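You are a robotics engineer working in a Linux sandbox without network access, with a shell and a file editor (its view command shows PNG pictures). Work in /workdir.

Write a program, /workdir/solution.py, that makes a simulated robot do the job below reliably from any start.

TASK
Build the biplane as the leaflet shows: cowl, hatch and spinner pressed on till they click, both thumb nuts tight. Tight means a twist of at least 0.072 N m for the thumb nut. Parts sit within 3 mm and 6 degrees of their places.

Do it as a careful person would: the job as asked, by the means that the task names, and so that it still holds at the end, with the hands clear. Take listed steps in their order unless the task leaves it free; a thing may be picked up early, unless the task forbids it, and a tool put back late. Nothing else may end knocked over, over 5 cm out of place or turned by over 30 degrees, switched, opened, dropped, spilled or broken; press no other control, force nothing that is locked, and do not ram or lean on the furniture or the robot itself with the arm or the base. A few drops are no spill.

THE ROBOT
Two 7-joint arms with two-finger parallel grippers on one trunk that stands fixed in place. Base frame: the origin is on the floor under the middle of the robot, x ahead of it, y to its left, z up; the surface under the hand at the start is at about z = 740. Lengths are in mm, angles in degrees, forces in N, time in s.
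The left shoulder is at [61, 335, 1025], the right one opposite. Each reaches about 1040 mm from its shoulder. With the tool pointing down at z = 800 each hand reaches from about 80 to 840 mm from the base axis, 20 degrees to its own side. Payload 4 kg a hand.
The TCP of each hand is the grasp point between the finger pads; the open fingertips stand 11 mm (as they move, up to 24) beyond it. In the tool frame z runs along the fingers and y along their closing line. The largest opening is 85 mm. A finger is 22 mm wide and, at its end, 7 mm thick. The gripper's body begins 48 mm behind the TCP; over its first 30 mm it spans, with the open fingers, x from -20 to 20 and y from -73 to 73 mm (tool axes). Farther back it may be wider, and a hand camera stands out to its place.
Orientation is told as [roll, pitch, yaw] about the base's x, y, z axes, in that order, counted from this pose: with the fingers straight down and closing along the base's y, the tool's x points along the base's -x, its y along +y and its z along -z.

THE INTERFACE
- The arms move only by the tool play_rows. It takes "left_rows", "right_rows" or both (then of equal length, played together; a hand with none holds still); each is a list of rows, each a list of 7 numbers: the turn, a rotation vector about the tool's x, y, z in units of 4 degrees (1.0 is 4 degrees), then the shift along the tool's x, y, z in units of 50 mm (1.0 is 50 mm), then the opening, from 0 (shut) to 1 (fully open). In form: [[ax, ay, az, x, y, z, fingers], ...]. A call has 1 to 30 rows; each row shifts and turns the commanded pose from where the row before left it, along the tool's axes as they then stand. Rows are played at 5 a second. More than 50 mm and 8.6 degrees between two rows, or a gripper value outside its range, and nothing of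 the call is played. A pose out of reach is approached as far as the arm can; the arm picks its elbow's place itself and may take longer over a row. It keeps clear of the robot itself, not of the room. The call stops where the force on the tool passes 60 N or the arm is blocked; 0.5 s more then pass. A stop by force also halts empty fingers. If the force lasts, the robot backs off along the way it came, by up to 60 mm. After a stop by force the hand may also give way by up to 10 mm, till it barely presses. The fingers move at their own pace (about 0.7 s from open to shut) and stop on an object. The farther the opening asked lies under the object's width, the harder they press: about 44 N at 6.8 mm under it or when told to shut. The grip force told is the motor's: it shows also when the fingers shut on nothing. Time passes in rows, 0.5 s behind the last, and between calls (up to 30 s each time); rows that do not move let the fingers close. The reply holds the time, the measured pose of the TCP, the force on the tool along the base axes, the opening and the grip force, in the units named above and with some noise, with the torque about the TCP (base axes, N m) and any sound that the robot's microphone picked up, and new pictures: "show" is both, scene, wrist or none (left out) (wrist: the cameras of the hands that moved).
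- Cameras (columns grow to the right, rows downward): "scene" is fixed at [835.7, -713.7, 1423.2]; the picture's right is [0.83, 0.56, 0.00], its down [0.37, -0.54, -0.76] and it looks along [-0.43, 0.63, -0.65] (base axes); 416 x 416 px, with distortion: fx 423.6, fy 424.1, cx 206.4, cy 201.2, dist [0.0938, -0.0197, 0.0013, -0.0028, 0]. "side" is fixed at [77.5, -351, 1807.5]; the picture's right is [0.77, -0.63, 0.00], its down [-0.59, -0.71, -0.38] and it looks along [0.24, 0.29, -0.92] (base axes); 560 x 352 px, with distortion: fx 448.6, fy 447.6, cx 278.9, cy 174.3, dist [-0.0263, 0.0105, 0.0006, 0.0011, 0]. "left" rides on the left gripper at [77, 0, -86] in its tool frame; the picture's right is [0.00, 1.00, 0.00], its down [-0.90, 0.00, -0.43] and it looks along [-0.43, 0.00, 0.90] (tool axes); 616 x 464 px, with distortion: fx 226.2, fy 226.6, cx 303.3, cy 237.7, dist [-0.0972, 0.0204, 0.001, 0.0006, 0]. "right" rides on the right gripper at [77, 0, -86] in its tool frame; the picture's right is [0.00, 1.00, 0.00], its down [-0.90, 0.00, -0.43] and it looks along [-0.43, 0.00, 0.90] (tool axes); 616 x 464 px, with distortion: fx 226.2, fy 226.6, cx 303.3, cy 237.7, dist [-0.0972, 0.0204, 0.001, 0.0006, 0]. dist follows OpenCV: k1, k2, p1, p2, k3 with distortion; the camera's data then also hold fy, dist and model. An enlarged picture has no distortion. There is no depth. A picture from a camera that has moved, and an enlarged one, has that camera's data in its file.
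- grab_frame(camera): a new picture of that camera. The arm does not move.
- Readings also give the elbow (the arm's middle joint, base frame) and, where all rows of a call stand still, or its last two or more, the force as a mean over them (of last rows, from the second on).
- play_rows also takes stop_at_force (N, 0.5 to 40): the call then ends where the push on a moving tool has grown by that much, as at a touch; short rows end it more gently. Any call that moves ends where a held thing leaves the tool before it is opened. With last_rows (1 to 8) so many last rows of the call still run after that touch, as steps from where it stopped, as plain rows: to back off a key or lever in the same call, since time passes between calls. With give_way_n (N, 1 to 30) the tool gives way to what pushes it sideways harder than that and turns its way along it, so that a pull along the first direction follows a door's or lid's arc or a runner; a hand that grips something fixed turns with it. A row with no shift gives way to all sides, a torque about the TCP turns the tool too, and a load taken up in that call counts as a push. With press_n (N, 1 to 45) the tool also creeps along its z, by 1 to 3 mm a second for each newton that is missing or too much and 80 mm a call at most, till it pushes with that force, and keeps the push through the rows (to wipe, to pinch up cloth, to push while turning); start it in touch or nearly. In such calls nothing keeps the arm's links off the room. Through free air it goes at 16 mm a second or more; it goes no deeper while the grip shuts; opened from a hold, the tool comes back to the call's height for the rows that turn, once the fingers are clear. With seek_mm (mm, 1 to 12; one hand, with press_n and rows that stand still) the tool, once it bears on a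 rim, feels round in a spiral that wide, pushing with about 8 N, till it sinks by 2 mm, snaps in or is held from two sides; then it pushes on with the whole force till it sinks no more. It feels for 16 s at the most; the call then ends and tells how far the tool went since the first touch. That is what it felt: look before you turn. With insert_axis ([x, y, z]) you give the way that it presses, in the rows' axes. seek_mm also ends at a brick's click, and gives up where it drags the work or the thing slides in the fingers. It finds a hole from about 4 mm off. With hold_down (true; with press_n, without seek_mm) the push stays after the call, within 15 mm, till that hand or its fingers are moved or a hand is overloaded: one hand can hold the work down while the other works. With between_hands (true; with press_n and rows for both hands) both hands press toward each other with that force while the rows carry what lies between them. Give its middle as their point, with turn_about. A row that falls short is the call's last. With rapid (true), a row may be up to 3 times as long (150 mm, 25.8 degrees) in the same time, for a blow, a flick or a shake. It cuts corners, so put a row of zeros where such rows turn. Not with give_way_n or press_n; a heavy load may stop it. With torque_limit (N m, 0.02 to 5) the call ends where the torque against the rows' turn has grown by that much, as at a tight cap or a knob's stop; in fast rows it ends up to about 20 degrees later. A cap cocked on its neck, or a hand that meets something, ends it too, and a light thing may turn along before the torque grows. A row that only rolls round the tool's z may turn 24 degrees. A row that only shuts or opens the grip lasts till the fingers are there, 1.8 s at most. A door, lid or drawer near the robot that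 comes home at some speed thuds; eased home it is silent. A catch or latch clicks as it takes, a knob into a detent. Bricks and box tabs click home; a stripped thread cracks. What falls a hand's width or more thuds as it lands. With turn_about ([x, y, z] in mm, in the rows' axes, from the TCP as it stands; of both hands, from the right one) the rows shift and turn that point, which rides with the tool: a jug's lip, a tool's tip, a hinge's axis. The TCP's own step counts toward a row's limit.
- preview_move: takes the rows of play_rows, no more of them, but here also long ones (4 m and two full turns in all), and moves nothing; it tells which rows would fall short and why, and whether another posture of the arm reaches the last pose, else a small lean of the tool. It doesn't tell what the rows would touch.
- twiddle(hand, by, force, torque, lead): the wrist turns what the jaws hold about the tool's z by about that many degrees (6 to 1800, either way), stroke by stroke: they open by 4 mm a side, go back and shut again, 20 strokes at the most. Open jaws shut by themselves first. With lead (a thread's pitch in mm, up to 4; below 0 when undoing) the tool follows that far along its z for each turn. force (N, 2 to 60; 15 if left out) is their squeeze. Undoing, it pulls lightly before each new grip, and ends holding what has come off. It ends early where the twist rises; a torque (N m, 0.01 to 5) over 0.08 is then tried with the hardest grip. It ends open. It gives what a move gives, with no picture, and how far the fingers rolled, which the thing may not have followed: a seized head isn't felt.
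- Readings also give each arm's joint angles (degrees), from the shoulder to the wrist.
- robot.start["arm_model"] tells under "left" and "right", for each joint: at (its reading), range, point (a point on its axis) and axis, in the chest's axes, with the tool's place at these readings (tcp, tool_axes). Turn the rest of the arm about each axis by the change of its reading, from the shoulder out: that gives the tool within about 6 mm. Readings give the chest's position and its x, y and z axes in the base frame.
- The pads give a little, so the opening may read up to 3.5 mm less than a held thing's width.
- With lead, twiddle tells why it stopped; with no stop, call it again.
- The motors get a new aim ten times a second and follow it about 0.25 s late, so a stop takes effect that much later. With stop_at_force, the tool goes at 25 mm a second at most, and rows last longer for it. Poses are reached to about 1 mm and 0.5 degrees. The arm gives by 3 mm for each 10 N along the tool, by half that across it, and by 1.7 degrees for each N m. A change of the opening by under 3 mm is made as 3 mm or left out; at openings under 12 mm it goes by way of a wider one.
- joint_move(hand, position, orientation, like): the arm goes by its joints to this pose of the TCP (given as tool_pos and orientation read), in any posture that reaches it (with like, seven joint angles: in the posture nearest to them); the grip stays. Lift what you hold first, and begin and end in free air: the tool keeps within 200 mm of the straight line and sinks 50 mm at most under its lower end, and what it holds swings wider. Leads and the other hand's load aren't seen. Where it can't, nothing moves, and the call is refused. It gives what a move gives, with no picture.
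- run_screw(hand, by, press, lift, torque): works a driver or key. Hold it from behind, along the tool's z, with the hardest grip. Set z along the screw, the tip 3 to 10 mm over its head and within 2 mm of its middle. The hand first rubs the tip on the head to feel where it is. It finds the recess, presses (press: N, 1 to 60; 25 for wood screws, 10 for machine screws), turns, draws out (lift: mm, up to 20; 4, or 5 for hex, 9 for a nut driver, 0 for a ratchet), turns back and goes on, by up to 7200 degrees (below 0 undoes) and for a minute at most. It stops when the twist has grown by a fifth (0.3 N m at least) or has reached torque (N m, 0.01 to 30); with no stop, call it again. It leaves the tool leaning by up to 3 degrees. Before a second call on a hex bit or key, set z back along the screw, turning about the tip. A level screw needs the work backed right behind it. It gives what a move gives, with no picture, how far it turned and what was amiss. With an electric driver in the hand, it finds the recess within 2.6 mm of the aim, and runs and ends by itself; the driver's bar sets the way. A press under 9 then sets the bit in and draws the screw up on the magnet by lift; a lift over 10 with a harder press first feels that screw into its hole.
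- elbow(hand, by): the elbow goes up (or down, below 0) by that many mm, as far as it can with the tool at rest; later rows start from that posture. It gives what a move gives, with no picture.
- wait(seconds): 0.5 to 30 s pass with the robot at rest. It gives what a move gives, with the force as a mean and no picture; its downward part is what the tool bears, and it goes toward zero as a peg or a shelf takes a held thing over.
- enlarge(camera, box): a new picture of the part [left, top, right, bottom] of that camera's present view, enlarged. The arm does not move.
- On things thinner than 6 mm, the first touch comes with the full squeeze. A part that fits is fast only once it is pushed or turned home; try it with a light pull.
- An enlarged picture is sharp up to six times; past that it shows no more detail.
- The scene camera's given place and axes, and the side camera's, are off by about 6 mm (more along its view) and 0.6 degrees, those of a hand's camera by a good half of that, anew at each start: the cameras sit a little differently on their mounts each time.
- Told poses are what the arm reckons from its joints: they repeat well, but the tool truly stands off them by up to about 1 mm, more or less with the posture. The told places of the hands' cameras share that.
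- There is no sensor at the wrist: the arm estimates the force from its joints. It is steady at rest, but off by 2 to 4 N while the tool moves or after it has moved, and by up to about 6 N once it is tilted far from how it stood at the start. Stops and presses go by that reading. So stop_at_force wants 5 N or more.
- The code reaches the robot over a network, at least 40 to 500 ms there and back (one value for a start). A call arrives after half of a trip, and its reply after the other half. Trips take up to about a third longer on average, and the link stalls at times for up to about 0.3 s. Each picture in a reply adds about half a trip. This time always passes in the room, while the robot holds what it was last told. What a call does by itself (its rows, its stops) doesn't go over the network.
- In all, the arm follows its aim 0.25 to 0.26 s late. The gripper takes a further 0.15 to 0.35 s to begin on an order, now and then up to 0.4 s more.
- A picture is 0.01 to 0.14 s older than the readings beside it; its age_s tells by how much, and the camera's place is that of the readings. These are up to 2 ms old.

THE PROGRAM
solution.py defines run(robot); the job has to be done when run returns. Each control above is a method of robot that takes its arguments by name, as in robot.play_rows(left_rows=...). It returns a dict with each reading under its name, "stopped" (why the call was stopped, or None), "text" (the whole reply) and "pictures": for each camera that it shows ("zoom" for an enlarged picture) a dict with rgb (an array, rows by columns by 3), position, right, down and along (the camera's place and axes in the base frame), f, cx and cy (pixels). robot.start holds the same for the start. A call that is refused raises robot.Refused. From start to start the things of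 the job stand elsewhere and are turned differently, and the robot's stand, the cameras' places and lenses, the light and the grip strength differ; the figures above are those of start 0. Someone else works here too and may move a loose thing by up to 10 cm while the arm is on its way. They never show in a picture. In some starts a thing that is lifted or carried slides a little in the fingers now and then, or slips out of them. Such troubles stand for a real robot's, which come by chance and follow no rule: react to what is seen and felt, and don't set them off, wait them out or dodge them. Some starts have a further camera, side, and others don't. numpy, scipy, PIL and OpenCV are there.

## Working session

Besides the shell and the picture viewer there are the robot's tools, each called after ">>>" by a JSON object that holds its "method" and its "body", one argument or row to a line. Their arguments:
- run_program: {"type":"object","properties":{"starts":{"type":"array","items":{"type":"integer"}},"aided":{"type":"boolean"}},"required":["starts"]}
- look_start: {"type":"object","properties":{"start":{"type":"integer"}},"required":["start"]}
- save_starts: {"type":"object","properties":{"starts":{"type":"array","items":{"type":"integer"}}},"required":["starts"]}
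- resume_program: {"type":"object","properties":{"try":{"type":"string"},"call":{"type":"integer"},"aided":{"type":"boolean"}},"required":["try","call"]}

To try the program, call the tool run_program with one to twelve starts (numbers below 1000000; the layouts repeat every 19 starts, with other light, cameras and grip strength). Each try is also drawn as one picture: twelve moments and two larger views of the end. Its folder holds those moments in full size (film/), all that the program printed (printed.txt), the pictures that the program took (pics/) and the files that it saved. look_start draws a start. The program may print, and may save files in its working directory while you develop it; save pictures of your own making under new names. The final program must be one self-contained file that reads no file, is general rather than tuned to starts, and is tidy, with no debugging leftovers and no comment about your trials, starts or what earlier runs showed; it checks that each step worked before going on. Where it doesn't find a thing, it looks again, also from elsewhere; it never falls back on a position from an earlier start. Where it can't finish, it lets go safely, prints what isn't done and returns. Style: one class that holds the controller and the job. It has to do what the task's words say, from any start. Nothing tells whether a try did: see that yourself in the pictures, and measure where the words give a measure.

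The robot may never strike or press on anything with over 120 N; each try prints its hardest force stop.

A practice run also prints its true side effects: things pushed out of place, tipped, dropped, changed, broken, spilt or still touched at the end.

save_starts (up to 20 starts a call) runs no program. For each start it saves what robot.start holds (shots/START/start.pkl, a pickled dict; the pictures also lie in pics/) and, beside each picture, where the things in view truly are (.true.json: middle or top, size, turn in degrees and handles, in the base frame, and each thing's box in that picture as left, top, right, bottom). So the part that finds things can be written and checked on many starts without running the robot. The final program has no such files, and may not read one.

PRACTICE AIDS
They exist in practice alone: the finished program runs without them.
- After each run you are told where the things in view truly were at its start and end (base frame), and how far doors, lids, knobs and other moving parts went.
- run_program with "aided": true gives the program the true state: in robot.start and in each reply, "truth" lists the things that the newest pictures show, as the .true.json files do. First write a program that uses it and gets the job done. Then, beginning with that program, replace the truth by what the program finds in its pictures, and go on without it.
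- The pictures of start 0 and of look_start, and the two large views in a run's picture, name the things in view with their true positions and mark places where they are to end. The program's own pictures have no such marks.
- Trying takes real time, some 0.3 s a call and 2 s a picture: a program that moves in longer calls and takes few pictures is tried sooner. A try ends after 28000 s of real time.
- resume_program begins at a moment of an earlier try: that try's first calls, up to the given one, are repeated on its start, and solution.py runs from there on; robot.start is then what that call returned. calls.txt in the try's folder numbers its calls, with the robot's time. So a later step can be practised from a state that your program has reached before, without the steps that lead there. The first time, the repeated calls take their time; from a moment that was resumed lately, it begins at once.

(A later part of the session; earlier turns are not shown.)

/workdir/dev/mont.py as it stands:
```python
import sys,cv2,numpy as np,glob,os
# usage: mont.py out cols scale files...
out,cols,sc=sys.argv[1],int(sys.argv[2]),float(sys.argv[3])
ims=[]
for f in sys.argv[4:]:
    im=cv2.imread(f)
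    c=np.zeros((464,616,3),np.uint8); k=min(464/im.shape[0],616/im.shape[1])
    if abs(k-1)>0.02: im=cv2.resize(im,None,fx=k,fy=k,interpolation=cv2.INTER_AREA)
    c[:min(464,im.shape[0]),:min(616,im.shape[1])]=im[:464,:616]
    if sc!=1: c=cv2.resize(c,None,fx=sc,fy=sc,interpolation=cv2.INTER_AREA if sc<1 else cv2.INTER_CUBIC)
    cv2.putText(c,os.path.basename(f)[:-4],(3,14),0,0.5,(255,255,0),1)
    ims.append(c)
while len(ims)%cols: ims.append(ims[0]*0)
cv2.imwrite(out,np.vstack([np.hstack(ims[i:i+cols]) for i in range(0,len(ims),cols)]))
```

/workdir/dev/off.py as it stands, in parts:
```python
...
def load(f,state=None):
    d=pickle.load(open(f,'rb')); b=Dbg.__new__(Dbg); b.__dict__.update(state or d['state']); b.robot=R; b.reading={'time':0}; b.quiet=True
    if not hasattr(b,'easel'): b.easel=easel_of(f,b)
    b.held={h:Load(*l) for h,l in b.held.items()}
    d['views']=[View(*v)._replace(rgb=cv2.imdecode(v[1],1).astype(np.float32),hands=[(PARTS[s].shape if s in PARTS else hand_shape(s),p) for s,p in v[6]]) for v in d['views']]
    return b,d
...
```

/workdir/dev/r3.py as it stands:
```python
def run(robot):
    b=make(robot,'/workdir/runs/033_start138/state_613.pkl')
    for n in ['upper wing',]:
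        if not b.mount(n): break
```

```bash
cd /workdir && sed -n 381,470p runs/051_start206/log.txt | grep -v "fit[0-9]* easel" | cut -c1-260; cat runs/051_start206/printed.txt | head; ls runs/051_start206 | grep -E "^f(19[3-9]|2[0-2][0-9])" | grep jpg
```

```text
[1151s c674] ==== MOUNT right nut
[1154s c678] PLAN right nut right grip [0.0, 0.0, 4.0, 0.0, 0.0, 0.0] gap 16 from [3.6, -286.0, -0.3, -0.0, 0.0, 14.8] lean 0 to [0.1, -22.7, 120.0, 0.0, 0.0, 90.3] 0.3s
[1160s c681] fit193 right nut 0.82 doubt 0.17 d [0.5, 0.3, -0.0, -0.0, 0.0, -0.2]
[1166s c684] fingers right 0.0 -> 17.7 35.6
[1168s c686] carry right nut [132, 152, 140] 0.1s
[1175s c689] watch True [29.0, 142.0, 250.0] [0.1, -22.0, -89.9]
[1176s c692] fit194 upper wing 0.99 doubt 0.10 d [0.1, 0.8, 0.3, -0.0, 0.0, -0.0]
[1176s c692] fit195 upper wing 0.96 doubt 0.25 d [0.4, -0.6, 0.7, -0.1, -0.1, 0.1]
[1176s c692] fit196 upper wing 0.96 doubt 0.25 d [0.2, -1.3, 0.4, -0.0, -0.1, 0.1]
[1176s c692] fit197 right nut 0.64 doubt 0.13 d [0.7, 0.3, -2.4, 0.0, -0.0, -0.0]
[1176s c692] fit198 right nut 0.62 doubt 0.13 d [0.7, 0.3, -2.4, 0.0, -0.0, 0.0]
[1176s c692] fit199 right nut 0.62 doubt 0.12 d [-0.0, -0.1, -0.0, 0.0, -0.0, -0.0]
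[1176s c692] fit200 right nut 0.68 doubt 0.13 d [0.6, -0.0, -2.4, -0.0, -0.0, 0.0]
[1176s c692] fit201 right nut 0.68 doubt 0.12 d [0.0, -0.0, -0.0, -0.0, -0.0, 0.0]
[1176s c692] fit202 right nut 0.63 doubt 0.12 d [0.5, -0.0, -2.3, -0.0, -0.0, -0.0]
[1176s c692] fit203 right nut 0.65 doubt 0.12 d [0.0, 0.0, 0.0, -0.0, -0.0, -0.0]
[1176s c692] fit204 right nut 0.62 doubt 0.13 d [0.7, 0.3, -2.5, 0.0, -0.0, 0.0]
[1176s c692] fit205 right nut 0.60 doubt 0.12 d [0.1, 0.1, 0.0, 0.0, -0.0, 0.0]
[1176s c692] fit206 right nut 0.61 doubt 0.13 d [0.4, -0.1, -2.2, -0.0, -0.0, 0.0]
[1176s c692] fit207 right nut 0.62 doubt 0.13 d [0.0, -0.0, -0.0, -0.0, -0.0, 0.0]
[1178s c693] feed clearance 1.99
[1186s c700] push stopped left [0.5, 0.4, -6.1] dF [-0.0, 1.0, 2.0] w 17.7
[1190s c705] fit208 upper wing 0.96 doubt 0.59 d [0.3, -1.1, -0.0, -0.0, -0.0, 0.2]
[1196s c709] fingers left 0.0 -> 58.0 36.1
   c710 twiddle {'stopped': 'the grip shut on nothing', 'heard': 'thud, thud, thud', 'fingers rolled': '60.0', 'strokes': '1'} [480.5, 17.0, 904.6] [-0.3, -0.1, -149.8]
[1217s c711] fingers left 76.0 -> 76.9 0.1
[1219s c712] !! TROUBLE right nut RuntimeError('the right nut does not get tight')
[1220s c713] fingers left 82.9 -> 82.8 0.0
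[1226s c717] fingers right 26.7 -> 26.7 0.1
[1246s c729] fit209 fuselage 0.88 doubt 0.19 d [0.3, 1.4, -0.2, -0.0, -0.1, 0.5]
[1246s c729] fit210 fuselage 0.89 doubt 0.17 d [0.1, 0.0, -0.1, 0.0, -0.0, -0.0]
[1246s c729] fit211 fuselage 0.84 doubt 0.22 d [0.4, -0.6, -0.7, -0.0, -0.4, 0.1]
[1246s c729] fit212 fuselage 0.86 doubt 0.21 d [0.0, 0.0, 0.1, 0.0, 0.0, 0.0]
[1246s c729] fit213 fuselage 0.67 doubt 0.26 d [0.8, -0.8, -0.0, -0.1, -0.0, 10.2]
[1246s c729] fit214 fuselage 0.75 doubt 0.26 d [-0.2, 0.1, -0.1, 0.1, -0.1, -0.0]
[1246s c729] fit215 fuselage 0.62 doubt 0.37 d [1.5, -1.4, -0.1, -0.9, 0.1, -10.1]
[1246s c729] fit216 fuselage 0.65 doubt 0.27 d [-1.2, 0.3, -0.6, 0.7, -0.4, 0.1]
[1246s c729] fit217 fuselage 0.33 doubt 0.88 d [-2.3, 11.6, -0.6, -2.5, -0.3, 13.1]
[1246s c729] fit218 fuselage 0.48 doubt 0.73 d [1.6, -7.0, -0.1, 1.0, -0.0, 3.9]
[1246s c729] fit219 fuselage 0.30 doubt 0.55 d [0.9, 4.1, -0.3, -0.7, 0.8, 0.2]
[1246s c729] fit220 fuselage 0.29 doubt 0.47 d [3.7, 2.1, -0.8, -0.5, 0.2, -0.9]
[1246s c729] PLANE [0.4, 1.4, 0.0, 0.0, 0.0, 0.5] True
[1246s c729] PUSH HOME right nut [6.01, 0.74, 0.33]
[1253s c733] PLAN right nut right grip [0.0, 0.0, 4.0, 0.0, 0.0, 0.0] gap 16 from [1.3, -20.7, 126.6, 0.0, -0.0, -59.6] lean 0 to [0.6, -22.6, 120.0, 0.0, 0.0, 90.5] 0.2s
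[1260s c736] fit221 right nut 0.17 doubt 0.49 d [-1.6, -4.2, 0.0, 0.0, -0.0, 0.0]
[1260s c736] fit222 right nut 0.14 doubt 0.56 d [-3.0, -6.2, 0.3, 0.5, -0.3, 0.1]
[1260s c736] !! TROUBLE right nut RuntimeError('the right nut is not where it was')
[1281s c747] fit223 fuselage 0.88 doubt 0.19 d [0.3, 1.3, 0.2, -0.0, -0.2, 0.5]
[1281s c747] fit224 fuselage 0.87 doubt 0.16 d [0.1, 0.0, 0.0, -0.0, -0.0, -0.0]
[1281s c747] fit225 fuselage 0.85 doubt 0.22 d [0.1, 0.0, 0.1, 0.0, -0.3, -0.0]
[1281s c747] fit226 fuselage 0.87 doubt 0.22 d [-0.0, 0.1, -0.0, 0.0, -0.0, -0.0]
[1281s c747] fit227 fuselage 0.65 doubt 0.28 d [1.4, -0.2, 0.7, -0.3, 0.1, 10.1]
[1281s c747] fit228 fuselage 0.73 doubt 0.27 d [-1.1, 0.2, -0.2, 0.2, -0.2, -0.0]
[1281s c747] fit229 fuselage 0.69 doubt 0.28 d [0.3, -0.1, -0.1, -0.6, -0.4, -10.2]
[1281s c747] fit230 fuselage 0.70 doubt 0.29 d [0.0, 0.3, -0.5, 0.3, -0.2, -0.0]
[1281s c747] fit231 fuselage 0.29 doubt 0.98 d [2.1, 5.4, 1.3, -1.1, -0.1, 5.0]
[1281s c747] fit232 fuselage 0.30 doubt 0.75 d [1.3, 2.1, 0.3, 0.3, 0.2, 0.2]
[1281s c747] fit233 fuselage 0.36 doubt 0.52 d [-1.3, -10.8, 0.0, 2.5, 0.8, -12.0]
[1281s c747] fit234 fuselage 0.47 doubt 0.35 d [-1.1, 4.8, 0.9, -0.0, -0.4, -3.4]
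[1281s c747] PLANE [0.4, 1.3, 0.0, 0.0, 0.0, 0.5] True
[1302s c758] rec235 right nut 0.09 [-0.6, -33.6, 120.0, 0.3, -0.0, 0.7] awk 0 0.1s
[1307s c762] cand240 right nut [[173.0, 57.0], [61.0, 18.0], [-31.0, -24.0], [-185.0, -104.0]]
[1362s c793] rec241 right nut 0.00 [-38.4, -56.3, 8.7, -69.4, 69.2, 69.4] awk 90 3.4s
[1378s c800] cand246 right nut [[63.0, -6.0], [-32.0, 24.0]]
[1398s c816] rec247 right nut 0.28 [-39.3, 61.5, 9.2, 77.5, 64.4, -58.3] awk 106 3.6s
[1410s c822] cand252 right nut [[66.0, 18.0], [53.0, -22.0], [-177.0, -85.0], [-176.0, -234.0], [-177.0, 10.0]]
[1461s c850] rec253 right nut -0.00 [58.3, -5.5, 14.2, 15.0, 140.6, -66.0] awk 127 7.3s
[1489s c861] rec254 right nut 0.15 [-219.8, -87.7, -4.6, 70.0, 48.2, 95.4] awk 81 7.7s
[1508s c867] cand259 right nut [[66.0, -6.0]]
[1532s c881] cand264 right nut [[47.0, 204.0], [-35.0, -188.0], [68.0, 33.0], [-72.0, 31.0], [97.0, 32.0]]
/workdir/runs/051_start206
right nut: the right nut does not get tight
right nut: the right nut is not where it was
The right nut is not to be found.
Not done: right nut
f193_rightnut_0.jpg
f194_upperwing_0.jpg
f195_upperwing_0.jpg
f196_upperwing_0.jpg
f197_rightnut_0.jpg
f197_rightnut_1.jpg
f198_rightnut_0.jpg
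f198_rightnut_1.jpg
f199_rightnut_0.jpg
f199_rightnut_1.jpg
f200_rightnut_0.jpg
f200_rightnut_1.jpg
f201_rightnut_0.jpg
f201_rightnut_1.jpg
f202_rightnut_0.jpg
f202_rightnut_1.jpg
f203_rightnut_0.jpg
f203_rightnut_1.jpg
f204_rightnut_0.jpg
f204_rightnut_1.jpg
f205_rightnut_0.jpg
f205_rightnut_1.jpg
f206_rightnut_0.jpg
f206_rightnut_1.jpg
f207_rightnut_0.jpg
f207_rightnut_1.jpg
f208_upperwing_0.jpg
f209_fuselage_0.jpg
f209_fuselage_1.jpg
f210_fuselage_0.jpg
f210_fuselage_1.jpg
f211_fuselage_0.jpg
f211_fuselage_1.jpg
f212_fuselage_0.jpg
f212_fuselage_1.jpg
f213_fuselage_0.jpg
f213_fuselage_1.jpg
f214_fuselage_0.jpg
f214_fuselage_1.jpg
f215_fuselage_0.jpg
f215_fuselage_1.jpg
f216_fuselage_0.jpg
f216_fuselage_1.jpg
f217_fuselage_0.jpg
f217_fuselage_1.jpg
f218_fuselage_0.jpg
f218_fuselage_1.jpg
f219_fuselage_0.jpg
f219_fuselage_1.jpg
f220_fuselage_0.jpg
f220_fuselage_1.jpg
f221_rightnut_0.jpg
f222_rightnut_0.jpg
f223_fuselage_0.jpg
f223_fuselage_1.jpg
f224_fuselage_0.jpg
f224_fuselage_1.jpg
f225_fuselage_0.jpg
f225_fuselage_1.jpg
f226_fuselage_0.jpg
f226_fuselage_1.jpg
f227_fuselage_0.jpg
f227_fuselage_1.jpg
f228_fuselage_0.jpg
f228_fuselage_1.jpg
f229_fuselage_0.jpg
f229_fuselage_1.jpg
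```

```bash
cd /workdir && python dev/mont.py tmp/m.png 3 0.8 runs/051_start206/f197_rightnut_0.jpg runs/051_start206/f197_rightnut_1.jpg runs/051_start206/f179_leftnut_0.jpg runs/051_start206/f179_leftnut_1.jpg runs/051_start206/f208_upperwing_0.jpg runs/051_start206/f221_rightnut_0.jpg; sed -n 365,379p runs/051_start206/log.txt | cut -c1-220; grep -n "^ *\(69[3-9]\|70[0-9]\|71[0-2]\)\b" runs/051_start206/calls.txt | cut -c1-260
```

```text
[899s c640] feed clearance 3.02
[908s c647] push stopped left [0.5, 0.1, -4.5] dF [-1.0, -1.0, 1.0] w 17.7
[912s c652] fit190 upper wing 0.94 doubt 0.59 d [0.1, 0.3, 0.4, -0.1, 0.0, 0.5]
[918s c656] fingers left 0.0 -> 58.0 35.3
   c657 twiddle {'fingers rolled': '450.0', 'strokes': '4'} [479.8, 62.3, 903.2] [0.6, 0.2, -179.9]
   c659 twiddle {'fingers rolled': '450.0', 'strokes': '4'} [480.0, 62.4, 901.8] [-0.1, -0.2, 89.6]
   c661 twiddle {'fingers rolled': '450.0', 'strokes': '4'} [480.1, 62.4, 901.2] [-0.3, 0.2, 179.4]
   c663 twiddle {'fingers rolled': '450.0', 'strokes': '4'} [479.9, 63.0, 898.7] [-0.3, -0.1, 89.1]
   c665 twiddle {'fingers rolled': '450.0', 'strokes': '4'} [480.3, 62.0, 899.3] [-0.8, 0.2, 179.7]
   c667 twiddle {'stopped': 'the twist at the wrist rose to the torque asked for', 'fingers rolled': '2.0', 'strokes': '2'} [480.7, 62.3, 899.3] [-0.2, -0.1, 167.6]
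   c669 twiddle {'stopped': 'the twist at the wrist rose to the torque asked for', 'fingers rolled': '13.0', 'strokes': '2'} [480.7, 62.0, 899.4] [-0.2, 0.0, 153.3]
[1146s c670] fingers left 76.0 -> 76.9 0.1
[1151s c674] fit191 upper wing 0.93 doubt 0.28 d [-0.3, -0.2, 0.1, -0.0, 0.0, 0.5]
[1151s c674] fit192 left nut 0.81 doubt 0.41 d [-0.7, 0.2, -0.5, 0.1, -0.4, 0.0]
[1151s c674] ==== DONE left nut True rel seat [0.4, 1.4, -0.4, 0.1, -0.4, 0.1]
693:693 1178.0 s play_rows
694:694 1179.1 s wait
695:695 1180.1 s play_rows
696:696 1181.1 s wait
697:697 1182.1 s play_rows
698:698 1183.2 s wait
699:699 1185.1 s play_rows
700:700 1186.2 s wait
701:701 1187.0 s play_rows
702:702 1187.0 s preview_move
703:703 1189.2 s play_rows
704:704 1190.2 s wait
705:705 1190.3 s enlarge
706:706 1191.1 s play_rows
707:707 1192.2 s wait
708:708 1194.3 s play_rows
709:709 1196.4 s play_rows
710:710 1215.2 s twiddle
711:711 1216.8 s play_rows
712:712 1218.7 s play_rows
```

View /workdir/tmp/m.png

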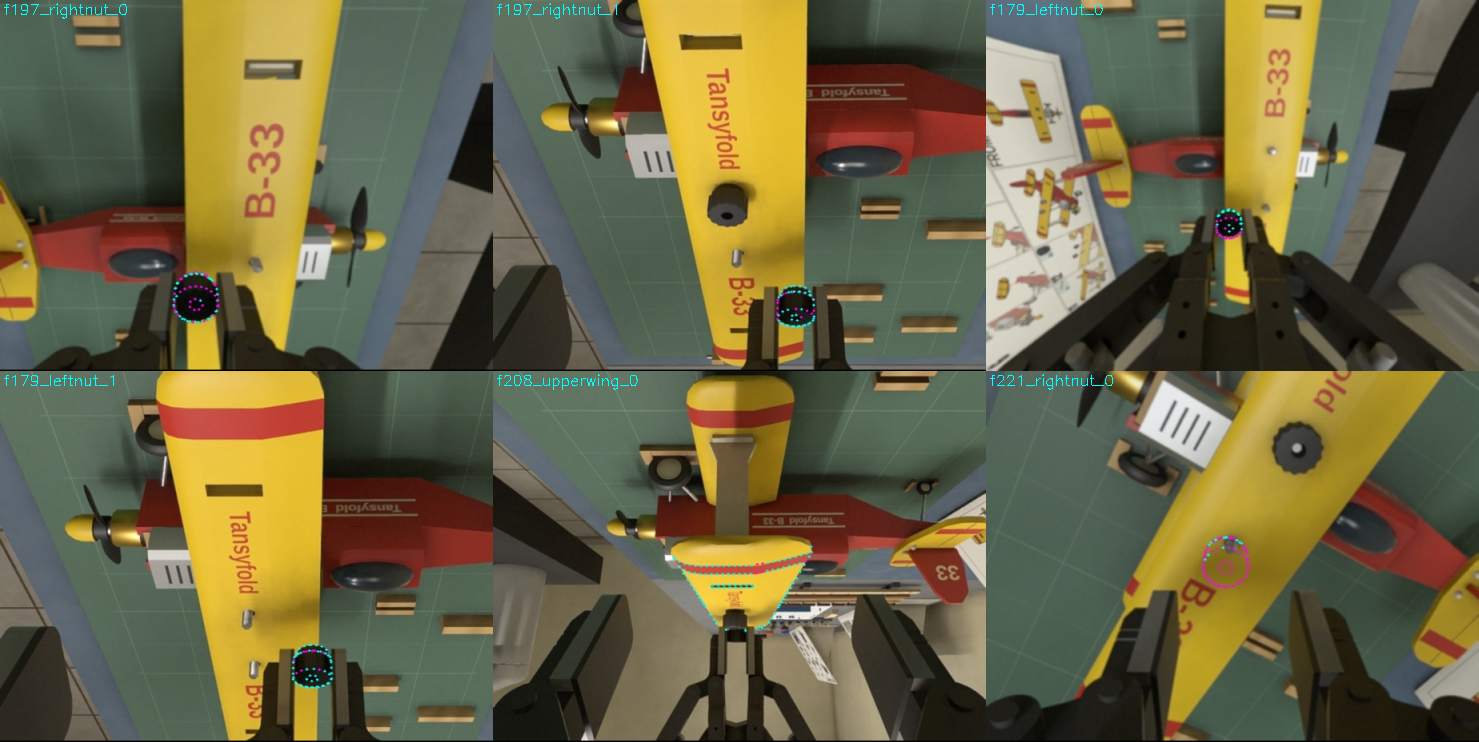

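```bash
cd /workdir && ls runs/051_start206/pics | tail -n +1 | awk -F_ '{print}' | grep -E "^(6[3-9][0-9]|70[0-9])" | head -30; ls runs/051_start206/pics | head -3; grep -n "THREAD\|PITCH\|def has_entered" -A0 src/a_geom.py; grep -n "def has_entered" -A8 src/a_geom.py; grep -n "nut" src/a_geom.py
```

```text
632_right.json
632_right.png
642_right.json
642_right.png
643_zoom.json
643_zoom.png
661_right.json
661_right.png
662_zoom.json
662_zoom.png
668_zoom.json
668_zoom.png
674_zoom.json
674_zoom.png
679_zoom.json
679_zoom.png
689_right.json
689_right.png
690_zoom.json
690_zoom.png
704_zoom.json
704_zoom.png
000_left.json
000_left.png
000_right.json
438:PITCH, THREAD = 0.8, 4.6    # of the studs, and how far a nut is screwed down them
--
475:                short=THREAD + 2.2, beyond=0, lean=1)
--
516:def has_entered(name, short):
516:def has_entered(name, short):
517-    """Whether a part that is so far short of its seat is well inside it.  Sideways the plane has more play."""
518-    return short < PARTS[name].depth - (5 if PARTS[name].way == DOWNWARD else 8)
519-
520-
521-def shape_of(what):
522-    return PARTS[what].shape if what in PARTS else {"fuselage": FUSELAGE, "easel": EASEL}[what]
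523-
524-
386:def nut_shape():
438:PITCH, THREAD = 0.8, 4.6    # of the studs, and how far a nut is screwed down them
472:def thumb_nut(side):
473:    return Part(nut_shape(), None, frame(0, 24 * side, 120), "upper wing", DOWNWARD, 8.5,
503:    "left nut": thumb_nut(1),
504:    "right nut": thumb_nut(-1),
508:def is_nut(name):
509:    return name.endswith("nut")
```

```bash
cd /workdir && grep -h -A1 "feed clearance" runs/05[01]_start*/log.txt runs/04[5-9]_start*/log.txt | grep "w 1[78]\.[0-9]$" | sed 's/.*left//' | awk '{print $3}' | tr -d ']' | sort -n | uniq -c | head -50
```

```text
      1 -6.1
      1 -5.1
      2 -5.0
      1 -4.9
      2 -4.8
      4 -4.7
      5 -4.6
      9 -4.5
      6 -4.4
      5 -4.3
      8 -4.2
      4 -4.1
      3 -4.0
      5 -3.9
      3 -3.8
      5 -3.7
      3 -3.6
      1 -3.5
```

```bash
cd /workdir && sed -n 384,398p src/a_geom.py; sed -n 436,514p src/a_geom.py; python - <<'E'
import cv2,numpy as np
d='runs/051_start206/pics/'
ims=[cv2.imread(d+n) for n in ['690_zoom.png','704_zoom.png','643_zoom.png']]
import glob
print(sorted(glob.glob(d+'6[3-9]*.png'))+sorted(glob.glob(d+'7[0-1]*.png')))
E
```

```text
def nut_shape():
    knob, boss = turned([(4, 8.7), (13, 8.7)], 2), turned([(0, 7), (4, 7)], 2)
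    rims = [circle((0, 0, z), radius) for z, radius in ((0, 3.4), (0, 7), (4, 7), (4, 8.5), (13, 8.5), (13, 2.6))]
    return shape(rims, [knob], [knob, boss], "grey wood")


WRIST = shape(bodies=[box(*limits) for limits in hand_boxes(0)[8:]])
FUSELAGE = fuselage_shape()
STANDS = stands_shape()
TABLE_Z = -12
MAT_HEIGHT = 740.0 - TABLE_Z
# A little under the mat and the table, which the fingertips may brush.
GROUND = shape(bodies=[box(-151, 205, -410, 410, -40, -1.5), box(-900, 900, -900, 900, -60, TABLE_Z - 1.5)])
                  defaults=((0, 0, 0), 2.2, 4, 0, 62))
DOWNWARD, AFT = (0, 0, -1), (1, 0, 0)
PITCH, THREAD = 0.8, 4.6    # of the studs, and how far a nut is screwed down them
ONE_WAY, TWO_WAYS, TWO_SIDES = [np.eye(4)], [np.eye(4), frame(yaw=180)], [np.eye(4), frame(roll=180)]


def block(length, width, height, tints, seat):
    holds = [Hold(frame(z=height / 2), width, (length / 2, height / 2), height / 2 - 3),
             Hold(frame(z=height / 2, yaw=90), length, (width / 2, height / 2), height / 2 - 3),
             Hold(frame(z=height / 2, roll=90), height, (length / 2, width / 2), width / 2 - 3)]
    return Part(block_shape(length, width, height, tints), None, seat, "fuselage", DOWNWARD, 63 - seat[2, 3],
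                holds, TWO_WAYS)


def cover(body, length, seat):
    holds = [Hold(frame(z=5.5), 38, (length / 2, 5), 3), Hold(frame(z=8, yaw=90), length, (17, 8), 5)]
    return Part(body, None, seat, "fuselage", DOWNWARD, 14, holds, TWO_WAYS, short=2.9, click=24, lean=32)


def chord_holds(middle, yaw, apart):
    """The holds across a wing: at its middle, and so far to either side that two hands have room."""
    return [Hold(frame(*middle, yaw) @ frame(aside), 58, (20, 2), 6.2) for aside in (0, -apart, apart)]


def lower_wing(side, stand):
    return Part(lower_wing_shape(side), stand, frame(0, 19 * side, 25.7), "fuselage", (0, -side, 0), 16.5,
                chord_holds((5, 68 * side, 2), -90 * side, 32), ONE_WAY, (-45, 10 * side, 45), short=1.8, beyond=9)


def strut(side):
    return Part(strut_shape(), frame(97, 135 * side, 8), frame(0, 108 * side, 33),
                "left wing" if side > 0 else "right wing", DOWNWARD, 7,
                [Hold(frame(z=55), 4, (9, 20), 13), Hold(frame(z=34, yaw=90), 18, (2, 17), 6)], TWO_WAYS,
                (40, 0, 15), beyond=-1)


def thumb_nut(side):
    return Part(nut_shape(), None, frame(0, 24 * side, 120), "upper wing", DOWNWARD, 8.5,
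                [Hold(frame(z=8), 17.5, (1, 5), 4)], [frame(yaw=yaw) for yaw in range(0, 360, 30)], (30, 0, 0),
                short=THREAD + 2.2, beyond=0, lean=1)


PARTS = {       # in the leaflet's order
    "battery": block(40, 18, 24, "blue table | grey", frame(64, 0, 49)),
    "receiver": block(24, 20, 20, "green mat | grey", frame(-39, 0, 53)),
    "hatch": cover(hatch_shape(), 54, frame(64, 0, 60)),
    "cowl": cover(cowl_shape(), 36, frame(-39, 0, 60)),
    "motor": Part(motor_shape(), frame(-20.8, 235, 16), frame(-58.3, 0, 44), "fuselage", DOWNWARD, 32,
                  [Hold(frame(-16.5, roll=roll), 22, (7.5, 1), 6, -4.5) for roll in (0, 90)], TWO_SIDES, (32, 0, 20),
                  lean=32),
    "propeller": Part(propeller_shape(), frame(-14.8, 335, 30), frame(-87.3, 0, 44), "motor", AFT, 13,
                      [Hold(frame(-4), 80, (1, 2), 7)], TWO_SIDES, short=3),
    "spinner": Part(spinner_shape(), frame(-52.2, -340, 30, pitch=-3.5), frame(-95.3, 0, 44), "motor", AFT, 5,
                    [Hold(frame(-3.75), 16, (3.75, 1), 6, -8.75)], [frame(roll=roll) for roll in range(0, 360, 30)],
                    short=3, click=19, lean=32),
    "tailplane": Part(tailplane_shape(), frame(70.5, 305, 12), frame(148, 0, 60), "fuselage", DOWNWARD, 8,
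                      [Hold(frame(15, y, 2.5, 90), 42, (half, 2.5), 1.2, offset)
                       for y, half, offset in ((0, 11, 0), (0, 3, 0), (-7, 7, -8), (7, 7, 8))], ONE_WAY, (-42, 0, 12)),
    "fin": Part(fin_shape(), frame(163.2, 178.6, 11), frame(166.3, 0, 66), "tailplane", DOWNWARD, 12,
                [Hold(frame(5, 0, 25), 4, (12, 15), 7), Hold(frame(z=-5, yaw=90, pitch=90), 22, (4.5, 2), 2, 7.5),
                 Hold(frame(z=-2), 4, (10, 8), 5), Hold(frame(8.7, 0, 18.4, roll=90), 58.8, (5, 2), 2)], ONE_WAY),
    "left wing": lower_wing(1, frame(158.7, 239.3, 12)),
    "right wing": lower_wing(-1, frame(79, -239.2, 12)),
    "left strut": strut(1),
    "right strut": strut(-1),
    "upper wing": Part(upper_wing_shape(), frame(159, -240, 12), frame(0, 0, 112), "fuselage", DOWNWARD, 16.5,
                       chord_holds((5, 0, 2), 90, 45), ONE_WAY, (-62, 35, 0)),
    "left nut": thumb_nut(1),
    "right nut": thumb_nut(-1),
}


def is_nut(name):
    return name.endswith("nut")


def is_flat(name):
    return name.endswith(("wing", "tailplane", "fin", "strut"))

['runs/051_start206/pics/632_right.png', 'runs/051_start206/pics/642_right.png', 'runs/051_start206/pics/643_zoom.png', 'runs/051_start206/pics/661_right.png', 'runs/051_start206/pics/662_zoom.png', 'runs/051_start206/pics/668_zoom.png', 'runs/051_start206/pics/674_zoom.png', 'runs/051_start206/pics/679_zoom.png', 'runs/051_start206/pics/689_right.png', 'runs/051_start206/pics/690_zoom.png', 'runs/051_start206/pics/704_zoom.png']
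```

```bash
cd /workdir && python - <<'E'
import cv2,numpy as np
d='runs/051_start206/'
a=cv2.imread(d+'pics/704_zoom.png'); print(a.shape)
b=cv2.imread(d+'f197_rightnut_0.jpg'); c=cv2.imread(d+'f197_rightnut_1.jpg'); e=cv2.imread(d+'f179_leftnut_0.jpg'); f=cv2.imread(d+'f179_leftnut_1.jpg')
print(b.shape)
def crop(im,x,y,r): return cv2.resize(im[max(0,y-r):y+r,x-r:x+r],(480,480),interpolation=cv2.INTER_CUBIC)
g=lambda im:(255*(im/255.)**0.55).astype(np.uint8)
r1=np.hstack([g(crop(b,245,372,60)),g(crop(c,378,383,60)),g(crop(a,304,315,60))])
r2=np.hstack([g(crop(e,303,280,40)),g(crop(f,390,368,60)),np.zeros((480,480,3),np.uint8)])
cv2.imwrite('tmp/m.png',np.vstack([r1,r2]))
E
```

```text
(462, 616, 3)
(462, 616, 3)
```

View /workdir/tmp/m.png

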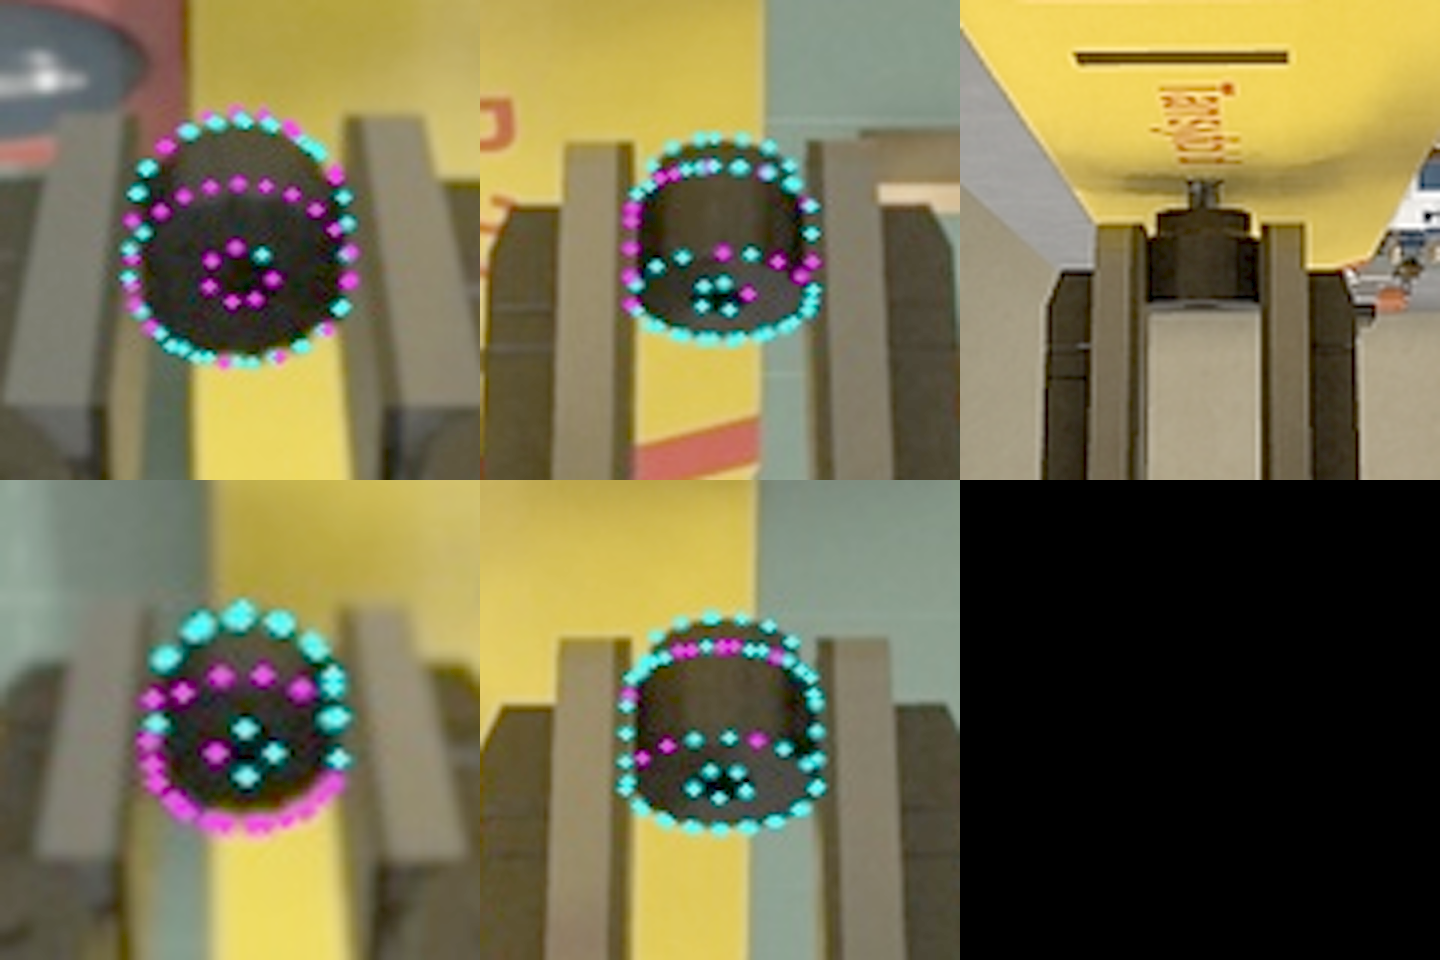

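```bash
cd /workdir && grep -n "def fit" -A22 dev/debug.py | head -50; python - <<'E'
import json
for n in ['704_zoom','689_right','690_zoom','661_right']:
    print(n, json.load(open('/workdir/runs/051_start206/pics/%s.json'%n)))
E
ls runs/051_start206 | grep -v "^f[0-9]" | tr '\n' ' '; ls runs/051_start206/film | head -20
```

```text
25:    def fit(self,views,what,guess,spread,pivot=None):
26-        r=super().fit(views,what,guess,spread,pivot); pv=guess if pivot is None else pivot
27-        if self.quiet: return r
28-        Dbg.nfit+=1
29-        self.log(f'fit{Dbg.nfit}',what,f'{r.score:.2f} doubt {r.doubt:.2f}','d',to_step(inv(pv)@r.pose@inv(guess)@pv).round(1))
30-        if self.save: self.draw(views,what,r.pose,f'f{Dbg.nfit:03d}_{what.replace(" ","")}',dict(guess=guess,spread=spread,pivot=pivot))
31-        return r
32-    def overlay(self,v,what,pose):
33-        im=np.ascontiguousarray((255*(np.clip(v.rgb,0,255)/255)**.8).astype(np.uint8)[:,:,::-1])
34-        if pose is None: return im
35-        P,D=self.edge_points(v,shape_of(what),pose,self.in_the_way(v,what),7)
36-        if len(P):
37-            off,h=self.nearest_edges(self.edge_profiles(v,P,D,pose,pose,2)[0])
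38-            for (a,b),o,m in zip(self.project(v,apply(pose,P)),off,h): cv2.circle(im,(int(a*16),int(b*16)),16,(255,255,0) if abs(o)<1.2 and m>7 else (255,0,255),-1,cv2.LINE_AA,4)
39-        return im
40-    def draw(self,views,what,pose,name,extra={}):
41-        for k,v in enumerate(views): cv2.imwrite(f'{name}_{k}.jpg',self.overlay(v,what,pose))
42-        pickle.dump(dict(views=[tuple(v._replace(rgb=cv2.imencode('.jpg',np.clip(v.rgb+.5,0,255).astype(np.uint8),[cv2.IMWRITE_JPEG_QUALITY,98,cv2.IMWRITE_JPEG_SAMPLING_FACTOR,cv2.IMWRITE_JPEG_SAMPLING_FACTOR_444])[1],hands=light(v.hands))) for v in views],what=what,pose=pose,state=self.state(),**extra),open(name+'.pkl','wb'))
43-    KEEP='easel aim opening told_mount mount_error board plane poses held mounted clicked lost fast'.split()
44-    def state(self):
45-        d={k:getattr(self,k) for k in self.KEEP if hasattr(self,k)}; d['held']={h:tuple(l) for h,l in self.held.items()}; return d
46-    def checkpoint(self,tag):
47-        pickle.dump(dict(self.state(),arm_model=self.robot.start['arm_model']),open(f'state_{self.robot.n}.pkl','wb')); self.log('CHECKPOINT',tag,'call',self.robot.n,f'real {time.time()-self.t0:.0f} cpu {time.process_time():.0f}')
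704_zoom {'position': [487.8, 329.8, 911.3], 'right': [1.0, -0.0075, 0.0], 'down': [-0.0026, -0.3347, 0.9424], 'along': [-0.007, -0.9423, -0.3347], 'f': 440.4, 'cx': 311.3, 'cy': 209.2, 'age_s': 0.033}
689_right {'position': [510.9, -17.8, 1004.7], 'right': [-1.0, -0.0018, -0.0016], 'down': [-0.0023, 0.9025, 0.4308], 'along': [0.0007, 0.4308, -0.9025], 'f': 226.2, 'cx': 303.3, 'cy': 237.7, 'fy': 226.6, 'dist': [-0.0972, 0.0204, 0.001, 0.0006, 0], 'model': 'radial', 'age_s': 0.035}
690_zoom {'position': [508.9, 330.1, 1053.8], 'right': [1.0, 0.0011, -0.0015], 'down': [0.0018, -0.6783, 0.7348], 'along': [-0.0002, -0.7348, -0.6783], 'f': 820.6, 'cx': 383.8, 'cy': 173.5, 'age_s': 0.042}
661_right {'position': [486.0, -37.6, 1010.9], 'right': [-1.0, 0.0036, 0.008], 'down': [0.0066, 0.9062, 0.4228], 'along': [-0.0057, 0.4229, -0.9061], 'f': 226.2, 'cx': 303.3, 'cy': 237.7, 'fy': 226.6, 'dist': [-0.0972, 0.0204, 0.001, 0.0006, 0], 'model': 'radial', 'age_s': 0.044}
calls.txt film film.png log.txt pics printed.txt solution.py state_1270.pkl state_157.pkl state_191.pkl state_229.pkl state_265.pkl state_297.pkl state_330.pkl state_377.pkl state_410.pkl state_442.pkl state_475.pkl state_507.pkl state_540.pkl state_574.pkl state_623.pkl state_674.pkl state_68.pkl wide.pkl 00_0s.png
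01_55s.png
02_107s.png
03_185s.png
04_303s.png
05_474s.png
06_732s.png
07_901s.png
08_1178s.png
09_1449s.png
10_1789s.png
11_2123s.png
```

```bash
cd /workdir && for f in runs/05[01]_start*/log.txt runs/04[0-9]_start*/log.txt runs/03[0-9]_start*/log.txt; do awk -v F=$f '/carry (left|right) nut/{c=1} c&&/fit[0-9]+ (left|right) nut/{ if(c==1){fit=$0; c=2} } c==2&&/push /{print F, fit, "|", $0; c=0}' $f; done | sed 's/runs\///; s/\/log.txt//; s/\[[0-9]*s c[0-9]*\]//g; s/doubt [0-9.]* //; s/dF.*//' | awk '{z=$9; gsub(",","",z); x=$7; gsub(/[\[,]/,"",x); if (z*z>1 || x*x>1.5) print}' | head -30
```

```text
051_start201  fit200 right nut 0.71 d [-0.3, -0.3, -1.2, 0.0, -0.0, -0.0] |  push stopped left [0.1, -0.2, -5.1] 
051_start206  fit197 right nut 0.64 d [0.7, 0.3, -2.4, 0.0, -0.0, -0.0] |  push stopped left [0.5, 0.4, -6.1] 
045_start196  fit231 left nut 0.66 d [-0.1, 0.1, -4.3, 0.0, -0.0, 0.0] |  push stopped left [-0.1, -0.8, -4.1] 
045_start196  fit249 left nut 0.68 d [-0.2, -0.1, -3.5, 0.0, -0.0, -0.0] |  push stopped left [-0.3, -0.4, -4.0] 
```

```bash
cd /workdir && cat dev/r4.py dev/res.sh mk.sh; sed -n 1,24p dev/debug.py; sed -n 48,140p dev/debug.py | cut -c1-200; sed -n 686,693p runs/051_start206/calls.txt
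```

```text
def run(robot):
    b=make(robot,'/workdir/runs/045_start198/state_810.pkl'); b.aim={h:b.tool(h) for h in HANDS}
    b.prepare=lambda: None; b.tried=[]
    b.build()
#!/bin/bash
# usage: dev/res.sh RUN CALL part...   builds a solution that resumes there
cd /workdir; r=$1; c=$2; shift; shift; l=""; for p in "$@"; do l="$l'$p',"; done
cat > dev/r3.py <<EOT
def run(robot):
    b=make(robot,'/workdir/runs/$r/state_$c.pkl')
    for n in [$l]:
        if not b.mount(n): break
EOT
./mk.sh dev/r3.py
#!/bin/bash
cd /workdir; if [ -z "$1" ]; then cat src/*.py > solution.py; else cat src/*.py dev/debug.py $1 > solution.py; fi; python3 -m py_compile solution.py


import pickle, time, os, traceback
def light(things): return [(next((k for k in PARTS if PARTS[k].shape is s),None) or round(2*s.bodies[0][:,1].min()),p) for s,p in things]
class Dbg(BiplaneBuilder):
    ntrouble=0; maxtrouble=10; nfit=0; save=True; quiet=False; tr=None
    def log(self,*a):
        with open('log.txt','a') as f: print(f"[{self.reading['time']:.0f}s c{self.robot.n}]",*[np.round(x,2).tolist() if isinstance(x,np.ndarray) else round(float(x),2) if isinstance(x,float) else x for x in a],file=f)
    def rel(self,pose):
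        return to_step(inv(self.board)@pose).round(1)
    def play(self,hand,rows,goal,**o):
        if not o and not self.nopath and self.board is not None and len(rows)>2 and any(abs(v)>1e-6 for v in rows[0][:6]): self.check_path(hand,rows)
        ok=super().play(hand,rows,goal,**o)
        if not ok and not o: self.log('!! NOT ARRIVED',hand,to_step(inv(goal)@self.tool(hand)),self.reading['stopped'])
        return ok
    def check_path(self,hand,rows):
        t=self.aim[hand]; o=self.other(hand); worst=(9,); pts=hand_points(round(max(self.opening[hand],self.width(hand))))
        busy=[(hand_shape(round(self.width(o)),None),self.tool(o))]
        for i,r in enumerate(rows):
            t=t@from_step(np.r_[np.array(r[3:6])*50,np.array(r[:3])*4])
            if t[2,3]<self.board[2,3]+230: worst=min(worst,(clearance(apply(t,pts),self.scene(),3),i,'hand'))
            worst=min(worst,(clearance(apply(t,pts[::5]),busy,15)-10,i,'other hand'))
            if hand in self.held and 2<i<len(rows)-3 and t[2,3]<self.board[2,3]+230: worst=min(worst,(clearance(apply(t@self.held[hand][1],PARTS[self.held[hand][0]].shape.points),self.scene(),3),i,'load'))
        if worst[0]<0.0: self.log('!! PATH',hand,*worst,'of',len(rows))
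    t0=time.time()
    def calibrate(self,hand):
        r=super().calibrate(hand); self.log('mount',hand,r,to_step(self.mount_error[hand]),'board',to_step(self.board)); return r
    def candidates(self,view,name):
        r=super().candidates(view,name)
        if not self.quiet:
            Dbg.nfit+=1; self.log(f'cand{Dbg.nfit}',name,[apply(inv(self.board),s)[:2].round().tolist() for s in r])
            if view is not getattr(self,'lastview',None): self.draw([view],name,None,f'f{Dbg.nfit:03d}_search')
            self.lastview=view
        return r
    def recognise(self,sights,name,spot):
        q=self.quiet; self.quiet=True; t=time.process_time(); views=[s[0] for s in sights]
        try: r=super().recognise(sights,name,spot)
        finally: self.quiet=q
        if not q:
            Dbg.nfit+=1; self.log(f'rec{Dbg.nfit}',name,f'{r.score:.2f}',*([] if r.pose is None else [self.rel(r.pose),'awk',round(awkwardness(name,r.pose[2,:3]))]),f'{time.process_time()-t:.1f}s')
            self.draw(views,name,r.pose,f'f{Dbg.nfit:03d}_R{name.replace(" ","")}',dict(spot=spot))
        return r
    def nudge(self,name):
        self.log('NUDGE',name); self.nopath=True; r=super().nudge(name); self.nopath=False; self.log('nudged',r); return r
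    def straighten(self,name):
        self.log('STRAIGHTEN',name); return super().straighten(name)
    def spread_of_wings(self,hand):
        r=super().spread_of_wings(hand); self.log('SPREAD',hand,r); return r
    def push_home(self,name):
        self.log('PUSH HOME',name,np.array(self.misplacement(name,self.poses[name]))); return super().push_home(name)
    def park(self,hand,unwind=False):
        if unwind or self.wound_up(hand): self.log('UNWIND',hand,unwind,self.reading[hand+'_joint angles'])
        return super().park(hand,unwind)
    def hand_over(self,giver):
        self.log('HAND OVER',giver); plan=super().hand_over(giver); self.log('handed over',to_step(plan.grip.tool@frame(z=fingertip(plan.grip.width))@inv(DOWN)).round()); return plan
    def travel(self,hand,goal,then=()):
        t=time.process_time(); legs=self.route(hand,goal,then)
        if legs and hand in self.held:
            n,p,_=self.held[hand]; self.log('carry',n,[round(self.corners(n,g@p)[:,2].min()-self.board[2,3]) for g,_ in legs],f'{time.process_time()-t:.1f}s')
        return legs is not None and self.follow(hand,legs)
    def way_out(self,hand):
        r=super().way_out(hand)
        if r.any(): self.log('way out',r.round())
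        return r
    def lay_down(self,hand):
        n=self.held[hand].name; self.log('LAY DOWN',n); self.laying=True
        try: super().lay_down(hand)
        finally: self.laying=False
    laying=False
    def choose(self,name,plans,*a):
        t=time.process_time(); r=super().choose(name,plans,*a)
        if r: self.log('PLAN',name,r[0],'grip',to_step(r[1].grip.tool@frame(z=fingertip(r[1].grip.width))@inv(DOWN)).round(),'gap',r[1].gap,'from',self.rel(r[1].pose),'lean',round(angle_between((r[1].
        else: self.log('NO PLAN',name,f'{time.process_time()-t:.1f}s')
        return r
    def push(self,hand,goal):
        f0=self.force(hand); r=super().push(hand,goal); self.log('push','free' if r else 'stopped','left',(goal[:3,3]-self.tool(hand)[:3,3]).round(1),'dF',(self.force(hand)-f0).round(),'w',self.width(
    def wiggle(self,hand,way,r):
        t=self.tool(hand); f=self.force(hand); self.nopath=True; super().wiggle(hand,way,r); self.nopath=False; self.log('wiggle',r,(self.tool(hand)-t)[:3,3].round(1),(self.force(hand)-f).round())
    nopath=False
    def watch(self,hand,*a):
        r=super().watch(hand,*a); self.log('watch',r,self.rel(self.aim[hand])[:3].round(),self.reading[hand+'_orientation']); return r
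    def press(self,hand,goal,way,limit):
        self.trace=[]; self.tr=(hand,goal,way,self.force(hand)); super().press(hand,goal,way,limit); self.log('press',self.clicked,' '.join(self.trace)); self.tr=None
    def move(self,*a,**k):
        r=super().move(*a,**k)
        if self.tr: h,g,w,f=self.tr; self.trace.append(f"{(self.tool(h)-g)[:3,3]@w:.1f}/{(f-self.force(h))@w:.0f}")
        return r
    def set_fingers(self,hand,w):
        super().set_fingers(hand,w); self.log('fingers',hand,float(w),'->',self.width(hand),self.reading[hand+'_gripper_force'])
    def feed(self,hand,goal):
        self.log('feed clearance',clearance(apply(goal,hand_points(round(self.held[hand].width))),self.scene(),9)); return super().feed(hand,goal)
    def find_plane(self):
        super().find_plane(); self.log('PLANE',self.rel(self.plane),self.in_chocks(self.plane))
    def release(self,hand,*a):
        n,p,_=self.held[hand]; self.log('RELEASE',n,*(('at',self.rel(self.tool(hand)@p),'awk',round(awkwardness(n,(self.tool(hand)@p)[2,:3]))) if self.laying else ('rel seat',to_step(inv(self.plane@PA
    def attempt(self,name):
        try: return super().attempt(name)
        except Exception as e:
            self.log('!! TROUBLE',name,repr(e)[:300]); self.tr=None
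            if not isinstance(e,RuntimeError): self.log(traceback.format_exc())
            self.ntrouble+=1
            if self.ntrouble>self.maxtrouble: raise KeyError('too many troubles')
            raise
    def mount(self,name):
        self.ntrouble=0; self.checkpoint('before '+name); self.log('==== MOUNT',name); r=super().mount(name)
        if name in self.poses: self.log('==== DONE',name,r,'rel seat',to_step(inv(self.plane@PARTS[name].seat)@self.poses[name]).round(1))
        return r
class Counter:
    def __init__(s,r,n=0): s._r=r; s.n=n; s.start=dict(r.start); s.Refused=r.Refused; s.lasttext=''
    def __getattr__(s,k):
        f=getattr(s._r,k)
        def g(**a):
            s.n+=1; r=f(**a); s.lasttext=r['text']
            extra={a_:str(b)[:110].split('; the commanded')[0] for a_,b in r.items() if k!='enlarge' and not any(a_.startswith(p) for p in('stopped in','stops so','left_','right_','chest','time','text
            if 'as much as was asked' in extra.get('stopped',''): del extra['stopped']
            if extra and k!='preview_move':
                with open('log.txt','a') as fh: print(f'   c{s.n} {k}',extra,*([r[a['hand']+x] for x in('_tool_pos','_orientation')] if k=='twiddle' else []),file=fh)
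686 1167.8 s preview_move
687 1171.3 s play_rows
688 1171.5 s preview_move
689 1175.0 s play_rows
690 1176.0 s wait
691 1176.1 s enlarge
692 1176.2 s enlarge
693 1178.0 s play_rows
```

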